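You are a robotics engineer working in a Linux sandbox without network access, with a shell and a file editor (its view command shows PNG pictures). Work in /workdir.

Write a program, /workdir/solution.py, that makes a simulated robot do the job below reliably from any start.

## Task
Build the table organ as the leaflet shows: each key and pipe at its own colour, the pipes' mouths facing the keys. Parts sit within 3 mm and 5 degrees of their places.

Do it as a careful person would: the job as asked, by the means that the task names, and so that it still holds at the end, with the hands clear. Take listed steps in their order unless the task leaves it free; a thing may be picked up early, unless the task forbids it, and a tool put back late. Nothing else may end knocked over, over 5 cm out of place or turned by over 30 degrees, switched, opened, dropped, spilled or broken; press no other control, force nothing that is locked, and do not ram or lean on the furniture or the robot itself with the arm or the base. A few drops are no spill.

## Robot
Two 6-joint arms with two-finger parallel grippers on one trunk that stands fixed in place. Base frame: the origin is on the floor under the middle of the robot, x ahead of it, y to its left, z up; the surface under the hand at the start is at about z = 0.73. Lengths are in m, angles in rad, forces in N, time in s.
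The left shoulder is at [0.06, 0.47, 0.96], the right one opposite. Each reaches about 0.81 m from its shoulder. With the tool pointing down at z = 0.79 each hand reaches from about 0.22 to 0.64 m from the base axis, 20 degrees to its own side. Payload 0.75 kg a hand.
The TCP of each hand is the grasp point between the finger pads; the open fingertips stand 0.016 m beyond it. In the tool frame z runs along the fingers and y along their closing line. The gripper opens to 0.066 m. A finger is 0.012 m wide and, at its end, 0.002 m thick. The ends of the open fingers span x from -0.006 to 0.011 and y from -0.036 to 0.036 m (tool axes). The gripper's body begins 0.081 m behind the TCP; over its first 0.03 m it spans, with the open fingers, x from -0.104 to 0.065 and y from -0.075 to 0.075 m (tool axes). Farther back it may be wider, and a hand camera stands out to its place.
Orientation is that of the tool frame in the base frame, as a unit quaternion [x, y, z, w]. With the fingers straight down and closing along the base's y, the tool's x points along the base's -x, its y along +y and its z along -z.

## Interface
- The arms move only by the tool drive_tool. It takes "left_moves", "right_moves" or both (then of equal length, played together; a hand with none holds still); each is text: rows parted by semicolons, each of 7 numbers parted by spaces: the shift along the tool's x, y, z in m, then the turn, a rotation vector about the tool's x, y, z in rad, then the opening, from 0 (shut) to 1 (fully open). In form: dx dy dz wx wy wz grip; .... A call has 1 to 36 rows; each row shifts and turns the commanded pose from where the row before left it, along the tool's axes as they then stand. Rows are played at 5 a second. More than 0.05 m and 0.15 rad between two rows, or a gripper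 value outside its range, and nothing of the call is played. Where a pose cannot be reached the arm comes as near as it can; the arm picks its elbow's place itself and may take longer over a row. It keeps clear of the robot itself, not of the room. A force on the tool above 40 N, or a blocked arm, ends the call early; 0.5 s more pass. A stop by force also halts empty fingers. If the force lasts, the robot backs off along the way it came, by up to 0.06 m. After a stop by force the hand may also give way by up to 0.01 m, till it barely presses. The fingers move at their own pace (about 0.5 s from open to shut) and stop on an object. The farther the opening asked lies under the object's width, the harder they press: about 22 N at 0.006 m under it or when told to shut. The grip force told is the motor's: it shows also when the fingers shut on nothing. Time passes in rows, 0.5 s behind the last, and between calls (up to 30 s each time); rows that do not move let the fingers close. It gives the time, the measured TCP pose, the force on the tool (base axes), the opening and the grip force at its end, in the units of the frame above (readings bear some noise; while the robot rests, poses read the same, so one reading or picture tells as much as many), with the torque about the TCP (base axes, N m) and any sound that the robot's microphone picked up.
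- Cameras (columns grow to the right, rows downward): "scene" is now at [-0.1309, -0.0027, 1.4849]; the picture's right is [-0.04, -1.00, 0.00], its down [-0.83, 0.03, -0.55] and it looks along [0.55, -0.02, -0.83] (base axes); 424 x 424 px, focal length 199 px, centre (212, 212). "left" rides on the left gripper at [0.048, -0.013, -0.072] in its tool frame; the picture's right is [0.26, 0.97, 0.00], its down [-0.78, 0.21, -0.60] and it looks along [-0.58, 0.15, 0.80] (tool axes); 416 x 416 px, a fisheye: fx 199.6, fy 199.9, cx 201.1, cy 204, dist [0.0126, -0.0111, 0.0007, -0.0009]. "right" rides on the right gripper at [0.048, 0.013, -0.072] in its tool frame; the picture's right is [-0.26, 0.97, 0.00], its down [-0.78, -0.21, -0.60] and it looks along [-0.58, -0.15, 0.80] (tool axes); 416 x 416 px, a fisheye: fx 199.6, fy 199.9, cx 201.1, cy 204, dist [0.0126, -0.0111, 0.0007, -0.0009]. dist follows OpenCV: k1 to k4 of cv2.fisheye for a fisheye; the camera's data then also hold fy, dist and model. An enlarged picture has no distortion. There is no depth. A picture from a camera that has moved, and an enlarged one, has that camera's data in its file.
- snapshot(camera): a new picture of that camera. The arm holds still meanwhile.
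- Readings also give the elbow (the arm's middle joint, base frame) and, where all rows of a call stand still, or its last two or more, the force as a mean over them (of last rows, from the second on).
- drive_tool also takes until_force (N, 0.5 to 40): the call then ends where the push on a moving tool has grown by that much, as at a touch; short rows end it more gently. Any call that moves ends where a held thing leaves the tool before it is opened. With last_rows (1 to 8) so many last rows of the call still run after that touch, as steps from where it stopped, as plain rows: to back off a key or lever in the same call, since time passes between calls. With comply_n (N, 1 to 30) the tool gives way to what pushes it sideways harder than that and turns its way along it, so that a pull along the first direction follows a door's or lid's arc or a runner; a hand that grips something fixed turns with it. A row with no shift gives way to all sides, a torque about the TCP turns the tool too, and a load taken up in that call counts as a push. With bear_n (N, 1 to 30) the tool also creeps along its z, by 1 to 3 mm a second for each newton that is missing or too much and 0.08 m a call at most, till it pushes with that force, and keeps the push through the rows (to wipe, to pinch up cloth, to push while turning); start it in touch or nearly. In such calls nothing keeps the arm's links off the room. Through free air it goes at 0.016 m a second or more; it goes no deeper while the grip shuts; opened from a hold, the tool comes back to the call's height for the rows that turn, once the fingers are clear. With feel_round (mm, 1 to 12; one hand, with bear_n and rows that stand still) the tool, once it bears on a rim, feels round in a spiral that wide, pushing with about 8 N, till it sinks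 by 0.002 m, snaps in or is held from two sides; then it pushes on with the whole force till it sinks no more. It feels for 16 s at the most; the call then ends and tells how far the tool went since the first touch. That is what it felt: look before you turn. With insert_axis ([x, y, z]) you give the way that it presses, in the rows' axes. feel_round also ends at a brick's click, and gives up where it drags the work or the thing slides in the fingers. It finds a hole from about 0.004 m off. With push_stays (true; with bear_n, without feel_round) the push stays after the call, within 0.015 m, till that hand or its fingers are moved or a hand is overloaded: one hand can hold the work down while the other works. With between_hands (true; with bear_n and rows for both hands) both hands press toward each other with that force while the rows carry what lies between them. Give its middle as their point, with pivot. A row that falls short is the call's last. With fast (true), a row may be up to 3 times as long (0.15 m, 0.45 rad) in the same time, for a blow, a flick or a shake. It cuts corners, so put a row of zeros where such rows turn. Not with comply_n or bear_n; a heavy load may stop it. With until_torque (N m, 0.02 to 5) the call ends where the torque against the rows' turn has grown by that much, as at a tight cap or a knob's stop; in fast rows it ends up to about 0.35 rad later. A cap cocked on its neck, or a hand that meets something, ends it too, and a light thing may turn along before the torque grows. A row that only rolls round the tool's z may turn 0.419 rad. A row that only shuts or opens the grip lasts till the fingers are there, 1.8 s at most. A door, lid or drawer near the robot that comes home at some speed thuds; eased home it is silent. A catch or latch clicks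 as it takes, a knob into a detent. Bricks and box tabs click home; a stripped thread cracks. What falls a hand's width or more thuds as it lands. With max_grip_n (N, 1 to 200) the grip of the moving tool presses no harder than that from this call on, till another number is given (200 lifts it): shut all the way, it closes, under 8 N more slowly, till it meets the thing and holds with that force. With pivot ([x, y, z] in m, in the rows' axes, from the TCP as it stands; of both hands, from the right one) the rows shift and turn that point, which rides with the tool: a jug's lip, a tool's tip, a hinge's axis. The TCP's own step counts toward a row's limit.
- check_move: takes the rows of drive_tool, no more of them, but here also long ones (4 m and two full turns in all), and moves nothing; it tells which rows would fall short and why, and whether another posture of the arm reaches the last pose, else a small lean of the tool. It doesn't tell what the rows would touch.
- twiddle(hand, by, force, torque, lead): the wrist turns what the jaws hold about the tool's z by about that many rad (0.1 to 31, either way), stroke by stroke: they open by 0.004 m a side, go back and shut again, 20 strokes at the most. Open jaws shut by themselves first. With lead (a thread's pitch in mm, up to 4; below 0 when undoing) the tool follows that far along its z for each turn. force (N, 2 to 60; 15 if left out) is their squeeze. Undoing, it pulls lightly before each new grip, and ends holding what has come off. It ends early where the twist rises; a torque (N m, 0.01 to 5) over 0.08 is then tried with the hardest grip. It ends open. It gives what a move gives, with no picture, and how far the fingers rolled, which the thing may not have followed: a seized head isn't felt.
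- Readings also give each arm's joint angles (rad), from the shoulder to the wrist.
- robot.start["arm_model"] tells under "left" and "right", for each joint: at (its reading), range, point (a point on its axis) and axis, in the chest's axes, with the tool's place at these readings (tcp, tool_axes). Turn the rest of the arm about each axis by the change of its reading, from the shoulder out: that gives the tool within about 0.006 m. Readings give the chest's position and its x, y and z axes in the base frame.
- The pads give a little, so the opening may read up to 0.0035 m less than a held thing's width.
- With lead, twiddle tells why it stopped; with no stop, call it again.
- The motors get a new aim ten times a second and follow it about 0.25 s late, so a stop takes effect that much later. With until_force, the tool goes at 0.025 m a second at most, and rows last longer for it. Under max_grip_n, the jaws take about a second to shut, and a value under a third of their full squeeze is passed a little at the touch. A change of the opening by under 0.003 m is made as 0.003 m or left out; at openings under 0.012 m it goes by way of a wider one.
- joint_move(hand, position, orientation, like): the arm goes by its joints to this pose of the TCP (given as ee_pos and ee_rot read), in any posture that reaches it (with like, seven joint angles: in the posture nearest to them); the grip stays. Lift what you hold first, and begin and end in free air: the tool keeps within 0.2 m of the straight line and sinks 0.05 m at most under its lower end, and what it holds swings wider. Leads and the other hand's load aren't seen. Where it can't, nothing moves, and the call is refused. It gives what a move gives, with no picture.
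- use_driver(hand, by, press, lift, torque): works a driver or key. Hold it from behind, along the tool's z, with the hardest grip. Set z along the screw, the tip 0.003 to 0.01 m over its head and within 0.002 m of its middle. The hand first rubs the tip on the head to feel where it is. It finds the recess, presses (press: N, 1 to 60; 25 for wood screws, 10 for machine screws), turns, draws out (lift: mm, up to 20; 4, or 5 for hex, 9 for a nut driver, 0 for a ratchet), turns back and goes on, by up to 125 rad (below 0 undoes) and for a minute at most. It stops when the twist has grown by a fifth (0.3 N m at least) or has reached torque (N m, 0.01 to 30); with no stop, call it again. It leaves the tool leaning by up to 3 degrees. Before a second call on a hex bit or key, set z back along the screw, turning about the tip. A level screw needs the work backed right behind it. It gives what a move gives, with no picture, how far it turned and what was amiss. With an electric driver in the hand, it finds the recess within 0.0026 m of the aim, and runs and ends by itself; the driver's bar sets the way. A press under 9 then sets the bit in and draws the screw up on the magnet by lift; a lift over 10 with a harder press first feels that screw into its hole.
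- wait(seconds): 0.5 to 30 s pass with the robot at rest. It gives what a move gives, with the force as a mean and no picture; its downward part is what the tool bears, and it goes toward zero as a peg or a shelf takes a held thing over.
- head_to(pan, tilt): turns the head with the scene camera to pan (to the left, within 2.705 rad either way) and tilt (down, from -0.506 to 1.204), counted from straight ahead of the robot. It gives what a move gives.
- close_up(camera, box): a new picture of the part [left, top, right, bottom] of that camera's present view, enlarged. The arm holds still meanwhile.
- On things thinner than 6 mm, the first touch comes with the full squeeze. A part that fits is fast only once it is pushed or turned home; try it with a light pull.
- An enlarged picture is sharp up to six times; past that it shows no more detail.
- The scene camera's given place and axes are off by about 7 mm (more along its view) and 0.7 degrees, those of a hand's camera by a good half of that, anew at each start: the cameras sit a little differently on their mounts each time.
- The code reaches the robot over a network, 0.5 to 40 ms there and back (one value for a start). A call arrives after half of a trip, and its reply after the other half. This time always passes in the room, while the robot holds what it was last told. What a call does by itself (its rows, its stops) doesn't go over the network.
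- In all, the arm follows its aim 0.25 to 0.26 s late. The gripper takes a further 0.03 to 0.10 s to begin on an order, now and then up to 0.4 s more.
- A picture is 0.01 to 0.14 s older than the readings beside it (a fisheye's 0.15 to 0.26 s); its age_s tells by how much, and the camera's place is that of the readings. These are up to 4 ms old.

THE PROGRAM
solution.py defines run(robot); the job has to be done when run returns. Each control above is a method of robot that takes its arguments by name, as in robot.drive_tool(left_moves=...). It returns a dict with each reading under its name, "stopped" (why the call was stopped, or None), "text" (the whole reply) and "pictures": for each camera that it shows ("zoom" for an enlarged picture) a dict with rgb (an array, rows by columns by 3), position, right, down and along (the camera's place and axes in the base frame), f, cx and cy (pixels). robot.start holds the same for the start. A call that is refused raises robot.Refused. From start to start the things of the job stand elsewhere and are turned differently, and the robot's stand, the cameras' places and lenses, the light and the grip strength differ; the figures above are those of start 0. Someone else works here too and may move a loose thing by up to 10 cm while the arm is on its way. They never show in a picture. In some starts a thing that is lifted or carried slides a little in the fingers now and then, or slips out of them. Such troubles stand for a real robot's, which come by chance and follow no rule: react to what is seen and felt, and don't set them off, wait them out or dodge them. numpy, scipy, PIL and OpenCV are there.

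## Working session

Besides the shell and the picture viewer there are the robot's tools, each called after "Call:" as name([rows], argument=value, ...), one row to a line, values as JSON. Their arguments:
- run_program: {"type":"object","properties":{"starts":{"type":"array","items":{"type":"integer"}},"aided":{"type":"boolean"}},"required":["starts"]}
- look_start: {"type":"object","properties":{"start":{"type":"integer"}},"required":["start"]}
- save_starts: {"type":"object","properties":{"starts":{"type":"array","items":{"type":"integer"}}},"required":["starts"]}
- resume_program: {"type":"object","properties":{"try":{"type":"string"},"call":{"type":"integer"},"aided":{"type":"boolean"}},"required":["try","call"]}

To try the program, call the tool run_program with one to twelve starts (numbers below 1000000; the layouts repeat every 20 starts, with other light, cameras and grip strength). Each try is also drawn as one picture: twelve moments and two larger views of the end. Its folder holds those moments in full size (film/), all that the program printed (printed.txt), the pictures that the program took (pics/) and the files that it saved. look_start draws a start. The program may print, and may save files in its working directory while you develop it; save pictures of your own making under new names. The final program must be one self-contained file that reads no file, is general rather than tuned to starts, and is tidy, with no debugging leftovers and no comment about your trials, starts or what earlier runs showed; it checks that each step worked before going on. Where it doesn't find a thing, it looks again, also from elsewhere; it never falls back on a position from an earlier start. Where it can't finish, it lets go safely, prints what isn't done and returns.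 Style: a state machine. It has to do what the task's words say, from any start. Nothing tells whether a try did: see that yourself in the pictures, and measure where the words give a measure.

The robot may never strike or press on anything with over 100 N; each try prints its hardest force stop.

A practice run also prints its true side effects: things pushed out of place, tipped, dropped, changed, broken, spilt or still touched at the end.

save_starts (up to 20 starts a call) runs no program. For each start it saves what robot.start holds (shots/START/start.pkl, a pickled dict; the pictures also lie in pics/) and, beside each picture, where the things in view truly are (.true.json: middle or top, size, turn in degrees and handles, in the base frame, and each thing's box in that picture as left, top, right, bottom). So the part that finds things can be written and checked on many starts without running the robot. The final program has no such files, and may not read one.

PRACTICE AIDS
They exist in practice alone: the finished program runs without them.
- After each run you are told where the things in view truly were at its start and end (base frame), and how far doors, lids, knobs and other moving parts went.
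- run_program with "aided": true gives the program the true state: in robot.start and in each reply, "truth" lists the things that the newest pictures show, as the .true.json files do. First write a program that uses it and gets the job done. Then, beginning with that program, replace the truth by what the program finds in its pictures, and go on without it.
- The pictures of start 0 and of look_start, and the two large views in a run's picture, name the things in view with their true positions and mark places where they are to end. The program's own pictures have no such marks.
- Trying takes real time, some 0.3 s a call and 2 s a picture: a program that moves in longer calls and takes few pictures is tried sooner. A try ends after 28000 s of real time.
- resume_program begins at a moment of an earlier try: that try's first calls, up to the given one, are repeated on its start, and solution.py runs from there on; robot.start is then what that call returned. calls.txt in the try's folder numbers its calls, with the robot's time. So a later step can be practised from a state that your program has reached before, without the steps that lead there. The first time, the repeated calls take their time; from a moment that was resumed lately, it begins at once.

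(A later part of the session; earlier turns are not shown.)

Call:
run_program(starts=[5], aided=true)

```text
start 5: the program ran to its end; ended at 318 s after 368 calls; force stops 1, the hardest at 40 N; side effects: organ pipe is still touched; picture: runs/016_start5/film.png
truly, at the start (base frame, m): organ wind chest middle [0.493, -0.05, 0.769], turned -90.0 degrees; black key rail middle [0.265, -0.043, 0.748], turned -96.0 degrees; pipe rack board middle [0.352, -0.054, 0.75], turned -98.0 degrees; red organ key middle [0.494, -0.343, 0.738], turned -112.0 degrees; orange organ key middle [0.376, -0.391, 0.738], turned -99.0 degrees; yellow organ key middle [0.425, -0.525, 0.738], turned -41.0 degrees; green organ key middle [0.359, -0.256, 0.738], turned 88.0 degrees; teal organ key middle [0.282, -0.376, 0.738], turned -8.0 degrees; blue organ key middle [0.49, -0.453, 0.738], turned 179.0 degrees; purple organ key middle [0.369, -0.327, 0.738], turned -97.0 degrees; pink organ key middle [0.469, -0.266, 0.738], turned 78.0 degrees; red lipped organ pipe middle [0.455, 0.23, 0.841], turned -88.0 degrees; orange lipped organ pipe middle [0.467, 0.346, 0.833], turned -110.0 degrees; yellow lipped organ pipe middle [0.449, 0.172, 0.825], turned -91.0 degrees; green lipped organ pipe middle [0.461, 0.287, 0.821], turned -76.0 degrees; teal lipped organ pipe middle [0.389, 0.295, 0.815], turned -102.0 degrees
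truly, at the end (base frame, m): organ wind chest middle [0.488, -0.059, 0.769], turned -89.0 degrees; black key rail middle [0.48, -0.059, 0.805], turned 91.0 degrees; pipe rack board middle [0.544, -0.058, 0.806], turned -89.0 degrees; red organ key middle [0.494, -0.343, 0.738], turned -112.0 degrees; orange organ key middle [0.376, -0.391, 0.738], turned -99.0 degrees; yellow organ key middle [0.425, -0.525, 0.738], turned -41.0 degrees; green organ key middle [0.359, -0.256, 0.738], turned 88.0 degrees; teal organ key middle [0.282, -0.376, 0.738], turned -8.0 degrees; blue organ key middle [0.49, -0.453, 0.738], turned 179.0 degrees; purple organ key middle [0.369, -0.327, 0.738], turned -97.0 degrees; pink organ key middle [0.469, -0.266, 0.738], turned 78.0 degrees; red lipped organ pipe middle [0.548, 0.07, 0.939], turned -90.0 degrees; orange lipped organ pipe middle [0.467, 0.346, 0.833], turned -110.0 degrees; yellow lipped organ pipe middle [0.449, 0.172, 0.825], turned -91.0 degrees; green lipped organ pipe middle [0.461, 0.287, 0.821], turned -76.0 degrees; teal lipped organ pipe middle [0.389, 0.295, 0.815], turned -102.0 degrees
Setback: the key rail doesn't sit right.
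Setback: the right arm was stopped: stopped (right hand): the force on the tool passed its limit at 40 N (the readings are from after the stop); the c
Setback: the key rail doesn't go in.
Setback: the key rail doesn't go in.
Setback: the key rail doesn't go in.
Setback: the key rail doesn't sit right.
Setback: the red pipe isn't in the hand as it should be.
Setback: the red pipe isn't in the hand as it should be.
Setback: the red pipe isn't in the hand as it should be.
Setback: the red pipe isn't in the hand as it should be.
Setback: the left arm can't reach there.
Setback: the left arm can't reach there.
Setback: the left arm can't reach there.
Not in place: red key, orange key, yellow key, green key, teal key, blue key, purple key, pink key, key rail, red pipe, orange pipe, yellow pipe, green pipe, teal pipe, blue pipe, purple pipe, pink pi
real 339s cpu 45s
```

```bash
cd /workdir && ls && wc -l parts/*.py && cat runs/016_start5/full.txt | cut -c1-220 | head -220
```

```text
build.sh
dev
f1.py
f2.py
f3.py
fric.py
lib.py
mont.py
parts
pics
runs
shots
show.py
solution.py
src
start0
t1.py
t10.py
t2.py
t3.py
t4.py
t4b.py
t5.py
t6.py
t7.py
t8.py
t9.py
tmp
   11 parts/00_head.py
  173 parts/10_geometry.py
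   88 parts/15_build.py
  178 parts/20_parts.py
  127 parts/25_things.py
  241 parts/30_vision.py
  191 parts/40_arm.py
  216 parts/50_scene.py
  222 parts/60_planning.py
  185 parts/70_skills.py
  126 parts/80_job.py
 1758 total
survey [15] missing []
calibrated [54] [array([-8., -7., -2., 13., -5., -6.]), array([ -6.,   2.,  -4.,   9., -19.,  14.])] [array([-3.3, -2.1, -3.5,  2.1, -0.6,  5.4]), array([ 0.1, -1. , -3.2, -4.2,  2.1,  1.7])] [  2.9   5.8   6.5 -12.    3
survey [57] missing []
[60 60s] key rail: right tip[ 0.  0. 24.] z[ 0.3  0.  -1. ] x[1.  0.  0.3] q[ 1.2  0.9  1.2 -0.1  1.3 -0.3] gap16 cost0.02
  REFUSED 61 joint_move it found no way there; nothing moved
  closed [78] w31.2 off [ 0.6  0.  -0.3  0.   0.  -0. ]
  next [81] right tip[ 1.  0. 25.] z[ 0.3  0.  -1. ] x[1.  0.  0.3] q[0.7 0.9 0.9 0.2 1.1 2.2] gap6 cost0.84
   89 [-0.8 -1.  26.4] [-0.8 -2.8 24.6] rot [-0.7  0.3  0.3] 0.99 0.97 0.99 0.77 true [ 0. -1. 25.]
   94 [ 1.7 -1.2 15. ] [ 1.7 -2.5 12.7] rot [0.5 0.4 0.2] 0.98 0.91 0.99 0.76 true [ 2. -1. 13.]
   99 [ 0.8 -0.8 14.3] [ 0.8 -0.4 13.2] rot [ 0.2  0.2 -0.1] 0.99 0.90 0.99 0.87 true [ 1. -0. 13.]
   104 [-0.5 -0.1 17.3] [-0.5  0.3 17.6] rot [ 3.  -0.1 -0.1] 1.00 0.96 0.99 0.88 true [ 0.  2. 17.]
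   108 [-0.2  0.6  0.1] [-0.2  0.1  0.2] rot [-1.2 -0.   0.1] 0.99 0.83 0.97 0.55 true [ 0. -0.  1.]
Setback: the key rail doesn't sit right.
survey [121] missing []
[124 115s] key rail: right tip[ 0.  0. 26.] z[ 0.5  0.  -0.9] x[0.9 0.  0.5] q[0.6 0.9 1.1 0.6 1.  1.9] gap16 cost0.09
  closed [147] w31.2 off [-1.  -0.   0.8 -0.   0.   0. ]
  next [150] right tip[ 2.  0. 24.] z[ 0.6  0.  -0.8] x[0.8 0.  0.6] q[0.6 0.8 1.3 0.8 0.8 1.6] gap6 cost1.29
  STOPPED 151 joint_move stopped (right hand): the force on the tool passed its limit at 40 N (the readings are from after the stop); the commanded pose is now the measured one
Setback: the right arm was stopped: stopped (right hand): the force on the tool passed its limit at 40 N (the readings are from after the stop); the commanded pose is now the measured one.
  next [152] right tip[ 2.  0. 24.] z[ 0.6  0.  -0.8] x[0.8 0.  0.6] q[0.6 0.8 1.3 0.8 0.8 1.6] gap6 cost1.29
   157 [-6.4  5.  11.3] [-3.7 11.  52. ] rot [-1.7 -7.4 -1.2] 0.98 0.87 0.98 0.66 true [-19.   8.  33.]
   162 [-0.4  2.1 18.1] [-0.3 -1.3 17.6] rot [-0.3  0.1  0.6] 0.95 0.82 0.98 0.67 true [-16.   0.  17.]
   167 [ 1.7  0.3 15.4] [ 1.7  0.2 14.8] rot [0.7 0.1 0. ] 0.96 0.79 0.99 0.74 true [-15.   0.  15.]
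   172 [ 0.6 -0.4 14.5] [ 0.6  0.8 16.1] rot [ 1.5 -0.3 -0.2] 0.96 0.81 0.99 0.68 true [-17.   1.  15.]
   176 [-6.9  4.5  9. ] [-6.9  4.9 10. ] rot [ 1.3 -0.2 -0.1] 0.97 0.81 0.98 0.78 true [-18.   5.  10.]
Setback: the key rail doesn't go in.
  next [177] right tip[ 2. -0. 22.] z[ 0.5 -0.  -0.8] x[0.8 0.  0.5] q[0.6 0.8 1.3 0.7 0.8 1.8] gap6 cost0.85
   181 [ 2.   2.9 34.2] [ 2.   1.8 31.8] rot [-0.8  0.4  0.2] 0.95 0.83 0.99 0.58 true [-9.  2. 32.]
   186 [-1.  -1.4 17. ] [-1.  -1.5 17.3] rot [ 0.4 -0.1  0. ] 0.97 0.80 0.96 0.54 true [-12.  -2.  17.]
   190 [-0.  -0.4 14.6] [-0.   0.3 14.2] rot [ 0.1  0.1 -0.1] 0.97 0.81 0.98 0.53 true [-11.   0.  14.]
   194 [-12.7   1.3  11.5] [-12.6   4.8   8.7] rot [-1.1  0.5 -0.6] 0.97 0.81 0.97 0.81 true [-13.   2.  10.]
Setback: the key rail doesn't go in.
  next [195] right tip[-3. -0. 22.] z[ 0.6  0.  -0.8] x[0.8 0.  0.6] q[0.6 0.8 1.3 0.7 0.8 1.7] gap6 cost0.70
   199 [-4.8  1.3 35.6] [-4.8  3.8 33.7] rot [-1.6  0.3 -0.5] 0.96 0.86 1.00 0.72 true [-5.  2. 34.]
   204 [ 0.8  0.2 17.2] [ 0.8  0.2 17.3] rot [ 0.4 -0.  -0. ] 0.98 0.80 0.99 0.85 true [-0.  0. 17.]
   209 [ 6.6  0.7 14.2] [ 6.6 -0.4 16.1] rot [ 2.5 -0.3  0.2] 0.98 0.81 0.97 0.73 true [-0.  1. 15.]
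   214 [-6.  -0.  16.7] [-5.9  0.5 14.2] rot [-2.9  0.5 -0.1] 0.97 0.79 0.98 0.73 true [-7. -1. 15.]
   219 [ 4.6 -0.  14. ] [ 4.6 -0.1 17.2] rot [ 0.5 -0.6  0. ] 0.98 0.80 0.98 0.63 true [-1.  0. 15.]
   224 [ 0.7 -0.  15.4] [ 0.7  0.4 15.1] rot [ 0.   0.1 -0.1] 0.97 0.80 0.98 0.59 true [-6.  0. 15.]
   228 [-8.   2.  10.6] [-8.   3.6  9.2] rot [-0.7  0.2 -0.3] 0.98 0.80 0.97 0.78 true [-8.  2. 10.]
Setback: the key rail doesn't go in.
  next [229] right tip[-6. -0. 22.] z[ 0.6 -0.  -0.8] x[0.8 0.  0.6] q[0.6 0.8 1.3 0.7 0.8 1.7] gap6 cost0.78
   233 [-2.3  0.4 34.2] [-2.3  2.3 33.2] rot [-0.9  0.2 -0.3] 0.99 0.85 0.98 0.69 true [-2.  1. 33.]
   237 [ 0.1 -0.3 17.9] [ 0.1 -1.4 17. ] rot [1.6 0.2 0.2] 0.99 0.80 0.97 0.92 true [-0. -1. 17.]
   242 [ 0.3  1.  14.3] [ 0.3  1.2 15.5] rot [-2.1 -0.2 -0.1] 0.99 0.81 0.98 0.76 true [-0.  0. 14.]
   247 [-0.1 -0.3 16.2] [-0.1 -1.  15.9] rot [0.4 0.1 0.1] 0.99 0.79 0.99 0.74 true [-1. -1. 16.]
   252 [ 0.3 -0.2 14.3] [ 0.3 -0.6 13.8] rot [-0.2  0.1  0.1] 0.99 0.79 0.97 0.69 true [-0. -1. 14.]
   256 [-0.3  0.   0.6] [-0.3 -0.2 -0.5] rot [1.5 0.2 0. ] 0.99 0.75 0.99 0.76 true [-0.  0.  1.]
Setback: the key rail doesn't sit right.
survey [270] missing []
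[273 232s] pipe rack: right tip[-36.   0.  31.] z[ 0.7  0.  -0.7] x[0.7 0.  0.7] q[0.7 0.6 2.1 1.7 0.5 0.8] gap16 cost0.42
  closed [287] w31.2 off [-0.3 -0.  -0.3 -0.  -0.  -0. ]
  next [290] right tip[-36.   0.  31.] z[ 0.7 -0.  -0.7] x[0.7 0.  0.7] q[0.4 0.9 1.1 0.8 1.  1.6] gap6 cost0.31
   297 [-1.4 -0.7 31.2] [-1.4 -0.2 30.2] rot [ 0.6  0.2 -0.1] 0.99 0.87 0.97 0.98 true [-1. -1. 31.]
   301 [ 0.5  0.  18. ] [ 0.5 -3.6 17.2] rot [0.  0.1 0.7] 0.99 0.88 0.97 0.97 true [ 1. -2. 18.]
   305 [-0.4  0.2 14.1] [-0.4  0.  14.9] rot [-0.1 -0.1  0. ] 0.99 0.85 0.96 0.97 true [-0.  0. 15.]
   309 [-0.3  0.6  0. ] [-0.3  0.8 -0.2] rot [ 0.  0. -0.] 0.94 0.88 0.99 0.98 true [-0.  0. -0.]
  SEATED [313] pipe rack [ 0.5 -0.3 -0.1  0.3  0.   0. ] 1.00
[316 272s] red pipe: left tip[  0.   0. 151.] z[ 0.   0.6 -0.8] x[-0.  -0.8 -0.6] q[ 0.7  0.2  1.9 -0.7  0.6  1.3] gap16 cost0.28
  closed [343] w25.0 off [ 1.1  0.   0.3  0.  -0.  -0. ]
   nofit 346 red pipe 0.45 115
   nofit 346 red pipe 0.39 102
Setback: the red pipe isn't in the hand as it should be.
  next [346] left tip[  0.  -1. 150.] z[ 0.   0.6 -0.8] x[ 0.  -0.8 -0.6] q[ 0.8  0.7  0.9 -0.5  1.1  1. ] gap6 cost0.77
   nofit 354 red pipe 0.44 112
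   nofit 354 red pipe 0.40 102
Setback: the red pipe isn't in the hand as it should be.
  next [354] left tip[  0.  -1. 150.] z[ 0.   0.6 -0.8] x[ 0.  -0.8 -0.6] q[ 0.8  0.7  0.9 -0.5  1.1  1. ] gap6 cost0.80
   nofit 358 red pipe 0.45 116
   nofit 358 red pipe 0.45 114
Setback: the red pipe isn't in the hand as it should be.
  next [358] left tip[  0.  -1. 150.] z[ 0.   0.6 -0.8] x[ 0.  -0.8 -0.6] q[ 0.8  0.7  0.9 -0.5  1.1  1. ] gap6 cost0.80
   362 [-0.3  1.3 59. ] [-0.2  1.4 59. ] rot [-0.1  0.1 -2.4] 0.95 0.52 0.99 0.88 true [ 0.  7. 55.]
   nofit 367 red pipe 0.49 127
   nofit 367 red pipe 0.48 123
Setback: the red pipe isn't in the hand as it should be.
Setback: the left arm can't reach there.
Setback: the left arm can't reach there.
Setback: the left arm can't reach there.
Setback: the left arm can't reach there.
Setback: the left arm can't reach there.
Not in place: red key, orange key, yellow key, green key, teal key, blue key, purple key, pink key, key rail, red pipe, orange pipe, yellow pipe, green pipe, teal pipe, blue pipe, purple pipe, pink pipe.
real 339s cpu 45s
```

```bash
cd /workdir && cat parts/00_head.py parts/10_geometry.py parts/15_build.py parts/20_parts.py parts/25_things.py
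```

```text
"""Builds the table organ in the leaflet's order: keys, key rail, pipe rack, tall pipes, short pipes.

The head camera finds the parts. The hand cameras measure each part against the fingers and against
the chest, so that the soft arms are steered by what is seen. The job runs as a state machine.
"""
from itertools import product

import cv2
import numpy as np
from scipy.optimize import least_squares
from scipy.spatial.transform import Rotation
# ---------------------------------------------------------------- poses

MM = 0.001
DEG = np.pi / 180
X, Y, Z = np.eye(3)


def Rx(a):
    c, s = np.cos(a), np.sin(a)
    return np.array([[1, 0, 0], [0, c, -s], [0, s, c]])


def Ry(a):
    c, s = np.cos(a), np.sin(a)
    return np.array([[c, 0, s], [0, 1, 0], [-s, 0, c]])


def Rz(a):
    c, s = np.cos(a), np.sin(a)
    return np.array([[c, -s, 0], [s, c, 0], [0, 0, 1]])


def pose(R=np.eye(3), p=(0, 0, 0)):
    T = np.eye(4)
    T[:3, :3], T[:3, 3] = R, p
    return T


def shift(x=0.0, y=0.0, z=0.0):
    return pose(p=(x, y, z))


def raised(T, height):
    return shift(z=height) @ T


def inv(T):
    return pose(T[:3, :3].T, -T[:3, :3].T @ T[:3, 3])


def apply(T, points):
    return np.asarray(points) @ T[:3, :3].T + T[:3, 3]


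def skew(v):
    return np.array([[0, -v[2], v[1]], [v[2], 0, -v[0]], [-v[1], v[0], 0]])


def from_twist(xi):
    """The pose for a shift xi[:3] and a rotation vector xi[3:]."""
    return pose(cv2.Rodrigues(np.asarray(xi[3:], float))[0], xi[:3])


def to_twist(T):
    return np.r_[T[:3, 3], Rotation.from_matrix(T[:3, :3]).as_rotvec()]


def adjoint(T):
    """Maps a small twist in T's own frame to the frame that T is given in."""
    A = np.zeros((6, 6))
    A[:3, :3] = A[3:, 3:] = T[:3, :3]
    A[:3, 3:] = skew(T[:3, 3]) @ T[:3, :3]
    return A


def spread(lengths, angles):
    """A pose covariance from standard deviations in mm and degrees."""
    return np.diag(np.r_[np.broadcast_to(lengths, 3) * MM, np.broadcast_to(angles, 3) * DEG] ** 2)


def carried(cov, T):
    """A pose covariance, expressed in the frame T instead of its own."""
    A = adjoint(inv(T))
    return A @ cov @ A.T


def widened(info, cov):
    """What is left of some information about a pose when noise with the spread cov is added."""
    return np.linalg.solve(np.eye(6) + info @ cov, info)


def yaw_of(T):
    return np.arctan2(T[1, 0], T[0, 0])


def tilt_of(T):
    return np.arccos(np.clip(T[2, 2], -1, 1))


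def wrap(a):
    return (a + np.pi) % (2 * np.pi) - np.pi


def flat(x, y, z, yaw):
    return pose(Rz(yaw), (x, y, z))


def levelled(T, z):
    return flat(T[0, 3], T[1, 3], z, yaw_of(T))


def between(A, B, t):
    return A @ from_twist(t * to_twist(inv(A) @ B))


def apart(A, B):
    """Distance and angle between two poses."""
    xi = to_twist(inv(A) @ B)
    return np.linalg.norm(xi[:3]), np.linalg.norm(xi[3:])


class Boxes:
    """A set of oriented boxes: poses of their middles and half sizes."""

    def __init__(self, poses=(), halves=()):
        self.T = np.array(poses, float).reshape(-1, 4, 4)
        self.half = np.array(halves, float).reshape(-1, 3)

    @staticmethod
    def of(*corners):
        lo, hi = np.array(corners, float).transpose(1, 0, 2)
        return Boxes([pose(p=c) for c in (lo + hi) / 2], np.abs(hi - lo) / 2)

    def __add__(self, other):
        return Boxes(np.concatenate([self.T, other.T]), np.concatenate([self.half, other.half]))

    def moved(self, T):
        return Boxes(T @ self.T, self.half)

    def grown(self, margin):
        return Boxes(self.T, self.half + margin)

    def local(self, points):
        return (points[None] - self.T[:, None, :3, 3]) @ self.T[:, :3, :3]

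    def only(self, keep):
        return Boxes(self.T[keep], self.half[keep])

    def distances(self, point):
        return np.linalg.norm(np.maximum(np.abs(self.local(point[None])[:, 0]) - self.half, 0), axis=1)

    def clearance(self, points, limit=0.05):
        """The least distance from the points to the boxes (negative inside), up to limit."""
        lo, hi = points.min(0), points.max(0)
        reach = np.einsum("nij,nj->ni", np.abs(self.T[:, :3, :3]), self.half) + limit
        close = self.only(((self.T[:, :3, 3] + reach > lo) & (self.T[:, :3, 3] - reach < hi)).all(1))
        if not len(close.T):
            return limit
        d = np.abs(close.local(points)) - close.half[:, None]
        deepest = d.max(2).min()
        if deepest <= 0 or deepest > limit:
            return min(deepest, limit)
        return min(limit, np.sqrt((np.maximum(d, 0) ** 2).sum(2).min()))

    def hide(self, points):
        """Which points the boxes hide from the origin."""
        if not len(self.T):
            return np.zeros(len(points), bool)
        eye = self.local(np.zeros((1, 3)))
        ray = self.local(points) - eye
        ray[np.abs(ray) < 1e-9] = 1e-9
        a, b = (-self.half[:, None] - eye) / ray, (self.half[:, None] - eye) / ray
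        enter, leave = np.minimum(a, b).max(2), np.maximum(a, b).min(2)
        return ((enter < leave) & (enter < 1) & (leave > 0)).any(0)

    def surface(self, step):
        """Points on the boxes' faces."""
        out = []
        for T, half in zip(self.T, self.half):
            ticks = [np.linspace(-1, 1, int(np.ceil(2 * h / step)) + 1) for h in half]
            grid = np.stack(np.meshgrid(*ticks), -1).reshape(-1, 3)
            out.append(apply(T, grid[np.abs(grid).max(1) > 0.999] * half))
        return np.vstack(out)
# ---------------------------------------------------------------- the robot's build

TABLE = 0.73
SIDES = {"left": -1.0, "right": 1.0}
JOINTS = [0, 1, 3, 4, 5, 6]
LOWEST = np.array([-1.2, -1.3, 0.52, -2.85, -1.65, -2.85])
HIGHEST = np.array([2.2, 1.14, 2.7, 2.85, 2.0, 2.85])
RESERVE = np.array([0.2, 0.055, 0.2, 0.15, 0.13, 0.15])
UPPER_ARM, FOREARM, HAND = np.array([0.06, 0, 0.3]), 0.3, 0.2
DOWN = np.diag([-1.0, 1.0, -1.0])
FULL_OPENING = 66 * MM
FINGERTIP = np.array([3.8, 0, 16]) * MM
CAMERA_MOUNTS = {
    "left": pose(Rotation.from_rotvec([-0.5437, -0.4184, 1.2642]).as_matrix(), np.array([48.3, -12.8, -72.5]) * MM),
    "right": pose(Rotation.from_rotvec([-0.4476, -0.5823, 1.7596]).as_matrix(), np.array([48.3, 12.8, -72.5]) * MM),
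}
HAND_BODY = Boxes.of(*MM * np.array([
    [(-21, -75, -107), (21, 75, -81)], [(21, -32, -108), (65, 32, -81)], [(42, -22, -81), (58, 22, -73)],
    [(-50, -38, -145), (25, 38, -107)], [(-122, -25, -145), (-50, 25, -99)], [(-28, -38, -232), (28, 38, -145)]]))
HAND_POINTS = HAND_BODY.surface(0.024)
LIMB_RADIUS = 0.042


def shoulder_of(side):
    return np.array([0.06, -0.47 * SIDES[side], 0.96])


def chain(side, q):
    """The elbow, the wrist and the tool's pose at the joint angles q."""
    s = SIDES[side]
    base = Rz(s * q[0])
    forearm = base @ Ry(q[1] + q[2])
    elbow = shoulder_of(side) + base @ Ry(q[1]) @ UPPER_ARM
    wrist = elbow + FOREARM * forearm[:, 2]
    R = forearm @ Rz(s * q[3]) @ Ry(q[4]) @ Rz(s * q[5])
    return elbow, wrist, pose(R, wrist + HAND * R[:, 2])


def tool_at(side, q):
    return chain(side, q)[2]


def postures(side, T):
    """Joint angles for the tool pose T with the elbow up, for both ways to turn the wrist."""
    s, upper = SIDES[side], np.linalg.norm(UPPER_ARM)
    w = T[:3, 3] - HAND * T[:3, 2] - shoulder_of(side)
    span = np.sqrt(w @ w)
    if not 0.05 < span < upper + FOREARM:
        return []
    heading, slope = np.arctan2(w[1], w[0]), np.arccos(w[2] / span)
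    lift = slope - np.arccos((upper ** 2 + span ** 2 - FOREARM ** 2) / (2 * upper * span))
    lift -= np.arctan2(UPPER_ARM[0], UPPER_ARM[2])
    reach = slope + np.arccos((FOREARM ** 2 + span ** 2 - upper ** 2) / (2 * FOREARM * span))
    M = (Rz(heading) @ Ry(reach)).T @ T[:3, :3]
    bend = np.arccos(min(max(M[2, 2], -1), 1))
    return [np.array([s * heading, lift, reach - lift, s * np.arctan2(g * M[1, 2], g * M[0, 2]), g * bend,
                      s * np.arctan2(g * M[2, 1], -g * M[2, 0])]) for g in (1, -1)]


def finger_section(depth):
    """A finger's extent in x and, from its tip's inner face, in y, at a depth behind the tip (mm)."""
    return max(-1.5 - 0.38 * depth, -30), 9 + 0.22 * depth + 9 * (depth > 50), 0.09 * depth, min(2.8 + 0.41 * depth, 27)


FINGER_DEPTHS = np.array([0, 4, 8, 13, 18, 24, 31, 40, 50, 60, 72, 84, 97])


def finger_points(opening):
    """Points on the surface of both fingers, in the tool frame."""
    return np.vstack([(FINGER_SURFACE + Y * opening / 2) * (1, side, 1) for side in (-1, 1)])


def finger_boxes(opening):
    ends = FINGER_SLICES + Y * opening / 2
    return Boxes.of(*ends, *ends * (1, -1, 1))


def finger_model():
    points, slices = [], []
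    for near, far in zip(FINGER_DEPTHS, FINGER_DEPTHS[1:]):
        x0, x1, y0, y1 = finger_section(near)
        points += [(x, y, 16 - near) for x in (x0, (x0 + x1) / 2, x1) for y in (y0, y1)]
        x0, x1, y0, y1 = finger_section((near + far) / 2)
        slices.append([(x0, y0, 16 - far), (x1, y1, 16 - near)])
    return np.array(points) * MM, np.array(slices) * MM


FINGER_SURFACE, FINGER_SLICES = finger_model()
# ---------------------------------------------------------------- the parts

PIXEL_ORIGIN = 0.5
FISHEYE_RIM = 1.02
EDGE_STEP = 1.0 * MM
EDGE_NOISE = 0.6

# Colour in percent of the table's white; its range in the two colour ratios, in shade and in glare.
VIVID = (0.13, 0.18, 0.55, 0.25)
PAINTS = {
    "red": ((85, 29, 27), VIVID), "orange": ((103, 57, 24), VIVID), "yellow": ((99, 86, 26), VIVID),
    "green": ((38, 74, 34), VIVID), "teal": ((22, 66, 68), (0.2, 0.16, 0.55, 0.25)),
    "blue": ((26, 43, 83), VIVID), "purple": ((55, 34, 75), VIVID), "pink": ((100, 62, 80), VIVID),
    "ivory": ((108, 106, 102), (0.07, 0.1, 0.55, 0.25)),
    "teak": ((66, 42, 30), (0.14, 0.18, 0.45, 0.3)),
    "pine": ((90, 76, 51), (0.08, 0.12, 0.5, 0.3)),
    "oak": ((68, 53, 37), (0.07, 0.1, 0.35, 0.2)),
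    "grey": ((85, 85, 85), (0.06, 0.1, 0.4, 0.12)),
    "black": ((22, 22, 23), (0.1, 0.12, 1.0, 0.5)),
    "hole": ((24, 13, 7), (0.5, 0.6, 1.5, 0.6)),
    "dark": ((22, 21, 20), (1.5, 1.5, 1.5, 0.6)),
    "bore": ((48, 39, 23), (0.15, 0.25, 0.9, 0.35)),
}
PAINT = {name: i for i, name in enumerate(PAINTS)}
BLACK = PAINT["black"]
COLOURS = list(PAINTS)[:8]


class Shape:
    """A part's solid boxes and its edges, each with the two faces that meet in it. Built in mm."""

    def __init__(self):
        self.rows, self.boxes = [], Boxes()

    def edge(self, a, b, faces, smooth=False):
        """faces: for each side its normal, its direction away from the edge, and its paint."""
        a, b = np.array(a) * MM, np.array(b) * MM
        length = np.linalg.norm(b - a)
        for rank, s in enumerate(np.arange(1.2 * MM, length - 1.1 * MM, EDGE_STEP)):
            self.rows.append((a + (b - a) * s / length, (b - a) / length, rank, faces, smooth))

    def solid(self, lo, hi):
        self.boxes += Boxes.of((np.array(lo) * MM, np.array(hi) * MM))

    def block(self, lo, hi, paint, omit=(), **face_paints):
        """A box with its edges; omit names faces (as "+z") whose edges don't show."""
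        self.solid(lo, hi)
        ends = np.array([lo, hi], float)
        for k in range(3):
            i, j = (k + 1) % 3, (k + 2) % 3
            for si, sj in ((0, 0), (0, 1), (1, 0), (1, 1)):
                names = ["-+"[si] + "xyz"[i], "-+"[sj] + "xyz"[j]]
                if set(names) & set(omit):
                    continue
                a, b = ends.copy()
                a[i] = b[i] = ends[si, i]
                a[j] = b[j] = ends[sj, j]
                ni, nj = np.eye(3)[i] * (2 * si - 1), np.eye(3)[j] * (2 * sj - 1)
                paints = [face_paints.get(FACE_NAMES[n], paint) for n in names]
                self.edge(a, b, ((ni, -nj, paints[0]), (nj, -ni, paints[1])))

    def seam(self, a, b, normal, toward, paint, other):
        """The border between two paints on one face; paint lies toward the given direction."""
        self.edge(a, b, ((normal, toward, paint), (normal, -toward, other)))

    def patch(self, centre, u, v, paint, ground):
        """A rectangle with the half sides u and v on a face whose normal is u x v."""
        centre, u, v = np.array([centre, u, v], float)
        normal = np.cross(u, v) / np.linalg.norm(np.cross(u, v))
        for out, side in ((u, v), (-u, v), (v, u), (-v, u)):
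            self.seam(centre + out - side, centre + out + side, normal, -out / np.linalg.norm(out), paint, ground)

    def ring(self, centre, diameter, paint, ground, through=False):
        """A round hole in an upper face. What shows through an open one is unknown."""
        count = max(12, int(np.pi * diameter * MM / EDGE_STEP))
        for rank in range(count):
            out = Rz(2 * np.pi * rank / count) @ X
            inside = (-Z, -out, paint) if through else (Z, -out, paint)
            point = (np.array(centre) + out * diameter / 2) * MM
            self.rows.append((point, np.cross(Z, out), rank, ((Z, out, ground), inside), False))

    def rod(self, diameter, bottom, top, paint):
        """A round rod along z, which shows only by its outline."""
        for a in np.arange(12) * 30 * DEG:
            out, n1, n2 = (Rz(a + d) @ X for d in (0, -15 * DEG, 15 * DEG))
            faces = ((n1, np.cross(n1, Z), paint), (n2, np.cross(Z, n2), paint))
            self.edge(out * diameter / 2 + bottom * Z, out * diameter / 2 + top * Z, faces, smooth=True)

    def done(self):
        self.points, self.tangents, self.ranks, self.smooth = (np.array([r[k] for r in self.rows]) for k in (0, 1, 2, 4))
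        self.normals, self.inward = (np.array([[f[k] for f in r[3]] for r in self.rows]) for k in range(2))
        self.paints = np.array([[PAINT[f[2]] for f in r[3]] for r in self.rows])
        return self


FACE_NAMES = {"-x": "left", "+x": "right", "-y": "front", "+y": "back", "-z": "under", "+z": "top"}
NOTE_X = (np.arange(8) - 3.5) * 36
SEMITONES = np.array([0, 2, 4, 5, 7, 9, 11, 12])
PIPE_HEIGHTS = 54 + 156 * 2 ** (-SEMITONES / 12)
PIPE_WIDTHS = 26 - 5 * SEMITONES / 12
CHEST_HEIGHT = 66
KEY_Y, RAIL_Y, RACK_Y, SLOT_X = -40, -8, 56, 158
ORGAN = np.array([(x, y, z) for x in (-175, 175) for y in (-85, 85) for z in (-CHEST_HEIGHT, 205)]) * MM


def chest_shape():
    """The origin is the middle of the top; the keys lie toward -y and red toward -x."""
    s = Shape()
    s.block((-175, -85, -10), (175, 85, 0), "teak", omit=("-z",))
    s.block((-174.4, -84.5, -32), (174.4, 84.5, -10), "teak", omit=("-z", "+z"))
    s.block((-174.4, -84, -64), (174.4, 84, -54), "teak", omit=("+z",))
    s.solid((-170, -80, -54), (170, 80, -32))
    for x, colour in zip(NOTE_X, COLOURS):
        s.ring((x, RACK_Y, 0), 10.4, "hole", "teak")
        for side in (-1, 1):
            s.seam((x + 13.15 * side, -84.7, -31), (x + 13.15 * side, -84.7, -15), -Y, -side * X, colour, "teak")
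    for x in (-SLOT_X, SLOT_X):
        for y in (RAIL_Y, RACK_Y):
            s.patch((x, y, 0), 6.4 * X, 16.4 * Y, "hole", "teak")
    return s.done()


def stand_shape():
    s = Shape()
    s.block((-115, -62, 0), (115, 62, 38), "oak")
    return s.done()


def key_shape(colour):
    """The origin is the middle of the underside; the ivory lies toward -y."""
    s = Shape()
    s.block((-10, -44, 0), (10, 44, 14), colour, omit=("+z",))
    s.block((-10, -44.8, 14), (10, -10, 16), "ivory", omit=("-z", "+y"), left=colour, right=colour, front=colour)
    s.seam((-10, -10, 16), (10, -10, 16), Z, -Y, "ivory", colour)
    for side in (-1, 1):
        s.edge((10 * side, -10, 14), (10 * side, 44, 14), ((Z, -side * X, colour), (side * X, -Z, colour)))
    s.edge((-10, 44, 14), (10, 44, 14), ((Z, -Y, colour), (Y, -Z, colour)))
    for y in (2, 32):
        s.ring((0, y, 14), 5.7, "dark", colour)
    return s.done()


def bridge_shape(paint, legs, height, hole=0, rounding=0.0):
    """The rail or the rack: a bar along x on two feet. The origin lies midway between their soles."""
    s = Shape()
    s.block(np.array([-164, -16, legs]) + rounding, np.array([164, 16, height]) - rounding, paint)
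    for x in (-SLOT_X, SLOT_X):
        s.block((x - 6, -16, 0.5), (x + 6, 16, legs), "teak", omit=("+z",))
    for x in NOTE_X if hole else ():
        s.ring((x, 0, height), hole, paint, paint, through=True)
    return s.done()


def pipe_shape(colour, width, height):
    """The origin is the tip of the foot; the mouth faces -y."""
    s, w = Shape(), width / 2
    s.block((-w, -w, 46), (w, w, height), "pine")
    s.block((-w + 0.3, -w - 3, 47), (w - 0.3, -w, 65), colour, omit=("+y",))
    s.patch((0, 0, height), (w - 3) * X, (w - 3) * Y, "bore", "pine")
    for z, toward in ((height - 18, Z), (height - 4, -Z)):
        s.seam((-w, -w, z), (w, -w, z), -Y, toward, colour, "pine")
    s.rod(14.8, 18, 46, "teak")
    s.rod(10, 1.5, 10.5, "teak")
    s.solid((-3.4, -3.4, 0), (3.4, 3.4, 18))
    s.solid((-5, -5, 18), (5, 5, 46))
    return s.done()


def finger_outline(opening):
    """The fingers' straight edges that their own camera sees, in the tool frame."""
    s, facing = Shape(), np.array([0.6, 0, -0.8])
    for side in (-1, 1):
        tip, corner, root, outer, flank = (
            np.array([(8.75, 0, 16.2), (-0.95, 0, 16.2), (-24.13, 6.47, -48), (8.6, 2.85, 16.2), (14.94, 15.19, -14)])
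            + Y * opening / MM / 2) * (1, side, 1)
        for a, b, inward in ((tip, corner, side * Y), (corner, root, side * Y), (outer, flank, -side * Y - Z)):
            s.edge(a, b, ((facing, inward, "black"), (-facing, inward, "black")))
    return s.done()
class Grasp:
    """A tool pose in a part's frame, the part's width between the fingers, and how awkward the hold is.

    A grasp that leans turns the part as it is lifted; square is the grasp that it then becomes.
    """

    def __init__(self, T, width, cost=0.0):
        self.T, self.width, self.cost, self.square = T, width, cost, self

    def squared(self, T):
        """The tool pose T as the flat pads make it: closing along this grasp's line, with the part in their middle."""
        line, tip = self.T[:3, 1], apply(T, FINGERTIP)
        R = Rotation.align_vectors([line], [T[:3, 1]])[0].as_matrix() @ T[:3, :3]
        return pose(R, tip + line * (line @ (apply(self.T, FINGERTIP) - tip)) - R @ FINGERTIP)


def grasps_on(spots, axis, width, approach, tilts, leans=()):
    """Grasps that close along an axis, or lean off it, with the fingertips as deep as the spots (mm, with a cost)."""
    found = []
    for (spot, cost), tilt, closing in product(spots, tilts, (axis, -axis)):
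        for lean in (0, *leans):
            turn = Rotation.from_rotvec(np.cross(axis, approach) * lean * DEG) * Rotation.from_rotvec(axis * tilt * DEG)
            y, z = turn.apply([closing, approach])
            R = np.column_stack([np.cross(y, z), y, z])
            corner = 5.2 * abs(np.sin(tilt * DEG)) + 0.3 * width * abs(np.sin(lean * DEG))
            T = pose(R, (spot - corner * approach) * MM - R @ FINGERTIP)
            found.append(Grasp(T, width * MM, cost + (tilt / 70) ** 2 + abs(lean) / 8))
            if lean:
                found[-1].square = found[-2].square
    return found


class Rest:
    """A way to rest, and the patch of paint (at mark, in mm) by which the thing is then found."""

    def __init__(self, R, height, paint, mark, axis=None, length=0):
        self.T, self.paint, self.mark = pose(R, Z * height * MM), paint, np.array(mark) * MM
        self.axis, self.length = axis, length * MM


class Thing:
    """Something on the table. T is its pose in the base frame, or None while that isn't known.

    rests are the ways in which it is laid out, falls those in which it may land.
    """

    def __init__(self, name, shape, rests, falls=()):
        self.name, self.shape, self.rests, self.falls = name, shape, rests, falls
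        self.surface = shape.boxes.surface(0.015)
        self.T, self.handled = None, False

    def boxes(self):
        return Boxes() if self.T is None else self.shape.boxes.moved(self.T)


class Part(Thing):
    """A thing with a home (in the chest's frame), which its feet enter straight down over depth.

    seat is its pose on the chest once it is built in. spare grasps serve when it has fallen over.
    """

    def __init__(self, kind, name, shape, rests, falls, home, depth, feet, grasps, spare):
        super().__init__(name, shape, rests, falls)
        self.kind, self.depth, self.feet, self.grasps, self.spare = kind, depth * MM, np.array(feet) * MM, grasps, spare
        self.square = [g for g in grasps if g.square is g]
        self.homes = [flat(*np.array(home) * MM, yaw) for yaw in ((0, np.pi) if kind == "bridge" else (0,))]
        self.seat = None

    def home_near(self, D):
        return min(self.homes, key=lambda home: apart(home, D)[1])


def make_chest():
    return Thing("chest", chest_shape(), [Rest(np.eye(3), CHEST_HEIGHT, "teak", (0, 0, -8), X, 360)])


def make_stand():
    return Thing("pipe stand", stand_shape(), [Rest(np.eye(3), 0, "oak", (0, 0, 30), X, 230)])


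def make_key(i):
    colour, tilts, along = COLOURS[i], (0, -12, 12, -24, 24, -34, 34, -44, 44), (-32, -14, 10, 32)
    grasps = grasps_on([((0, y, 4.5), abs(y) / 200) for y in along], X, 20, -Z, tilts, (-12, 12))
    spare = grasps_on([((0, y, 11), 0) for y in along], X, 20, Z, tilts[:7])
    for side in (-1, 1):
        spare += grasps_on([((-5 * side, y, 7), 0) for y in (-28, 10, 32)], Z, 15, -side * X, tilts[:7])
    rests = [Rest(np.eye(3), 0, colour, (0, y, 11), Y, length) for y, length in ((17, 55), (8, 80))]
    falls = [Rest(Ry(side * 90 * DEG), 10, colour, (-6 * side, 0, 7), Y, 88) for side in (-1, 1)]
    falls.append(Rest(Ry(np.pi), 15.5, colour, (0, 0, 3), Y, 88))
    return Part("key", colour + " key", key_shape(colour), rests, falls, (NOTE_X[i], KEY_Y, 0), 12,
                [(0, 2, 0), (0, 32, 0)], grasps, spare)


def make_bridge(name, paint, legs, height, y, **finish):
    tilts, along = (0, -15, 15, -30, 30, -42, 42, -52, 52), (0, -36, 36, -72, 72)
    grasps = grasps_on([((x, 0, legs - 4), (x / 80) ** 2) for x in along], Y, 32, -Z, tilts, (-12, 12))
    spare = grasps_on([((x, 0, height - 2.5), (x / 80) ** 2) for x in along], Y, 32, Z, tilts[:5])
    for side in (-1, 1):
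        spots = [((x, -4 * side, (legs + height) / 2), (x / 80) ** 2) for x in along]
        spare += grasps_on(spots, Z, height - legs, -side * Y, tilts[:5])
    rests = [Rest(np.eye(3), 0, paint, (0, 0, height - 2), X, 328)]
    falls = [Rest(Rx(side * 90 * DEG), 16, paint, (0, 6 * side, height - 4), X, 328) for side in (-1, 1)]
    falls.append(Rest(Rx(np.pi), height, paint, (0, 0, legs + 2), X, 304))
    return Part("bridge", name, bridge_shape(paint, legs, height, **finish), rests, falls, (0, y, -10), 10,
                [-SLOT_X * X, SLOT_X * X], grasps, spare)


def make_pipe(i):
    colour, width, height = COLOURS[i], PIPE_WIDTHS[i], PIPE_HEIGHTS[i]
    tilts = (0, -20, 20, -35, 35, -50, 50, -65, 65, -80, 80)
    spots = [((0, 0, height - d), d / 200) for d in (20, 40, 62)]
    grasps = grasps_on(spots, X, width, -Z, tilts) + grasps_on(spots, Y, width, -Z, tilts)
    spare = []
    for axis, approach in ((X, Y), (X, -Y), (Y, X), (Y, -X)):
        spots = [(z * Z + (width / 2 - 6) * approach, 0) for z in (75, height / 2 + 23, height - 20)]
        spare += grasps_on(spots, axis, width, approach, tilts[:5])
    rests = [Rest(np.eye(3), 6, colour, (0, -width / 2, height - 11), None, width)]
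    falls = [Rest(Rx(90 * DEG) @ Rz(k * 90 * DEG), width / 2, "pine", (0, 0, height / 2 + 23), Z, height - 46) for k in range(4)]
    return Part("pipe", colour + " pipe", pipe_shape(colour, width, height), rests, falls, (NOTE_X[i], RACK_Y, -10), 40,
                [(0, 0, 0), (0, 0, 30)], grasps, spare)


def make_parts():
    """All parts, in the leaflet's order."""
    rail = make_bridge("key rail", "black", 27, 37, RAIL_Y, rounding=0.45)
    rack = make_bridge("pipe rack", "pine", 32, 40, RACK_Y, hole=15.8)
    return [make_key(i) for i in range(8)] + [rail, rack] + [make_pipe(i) for i in range(8)]
```

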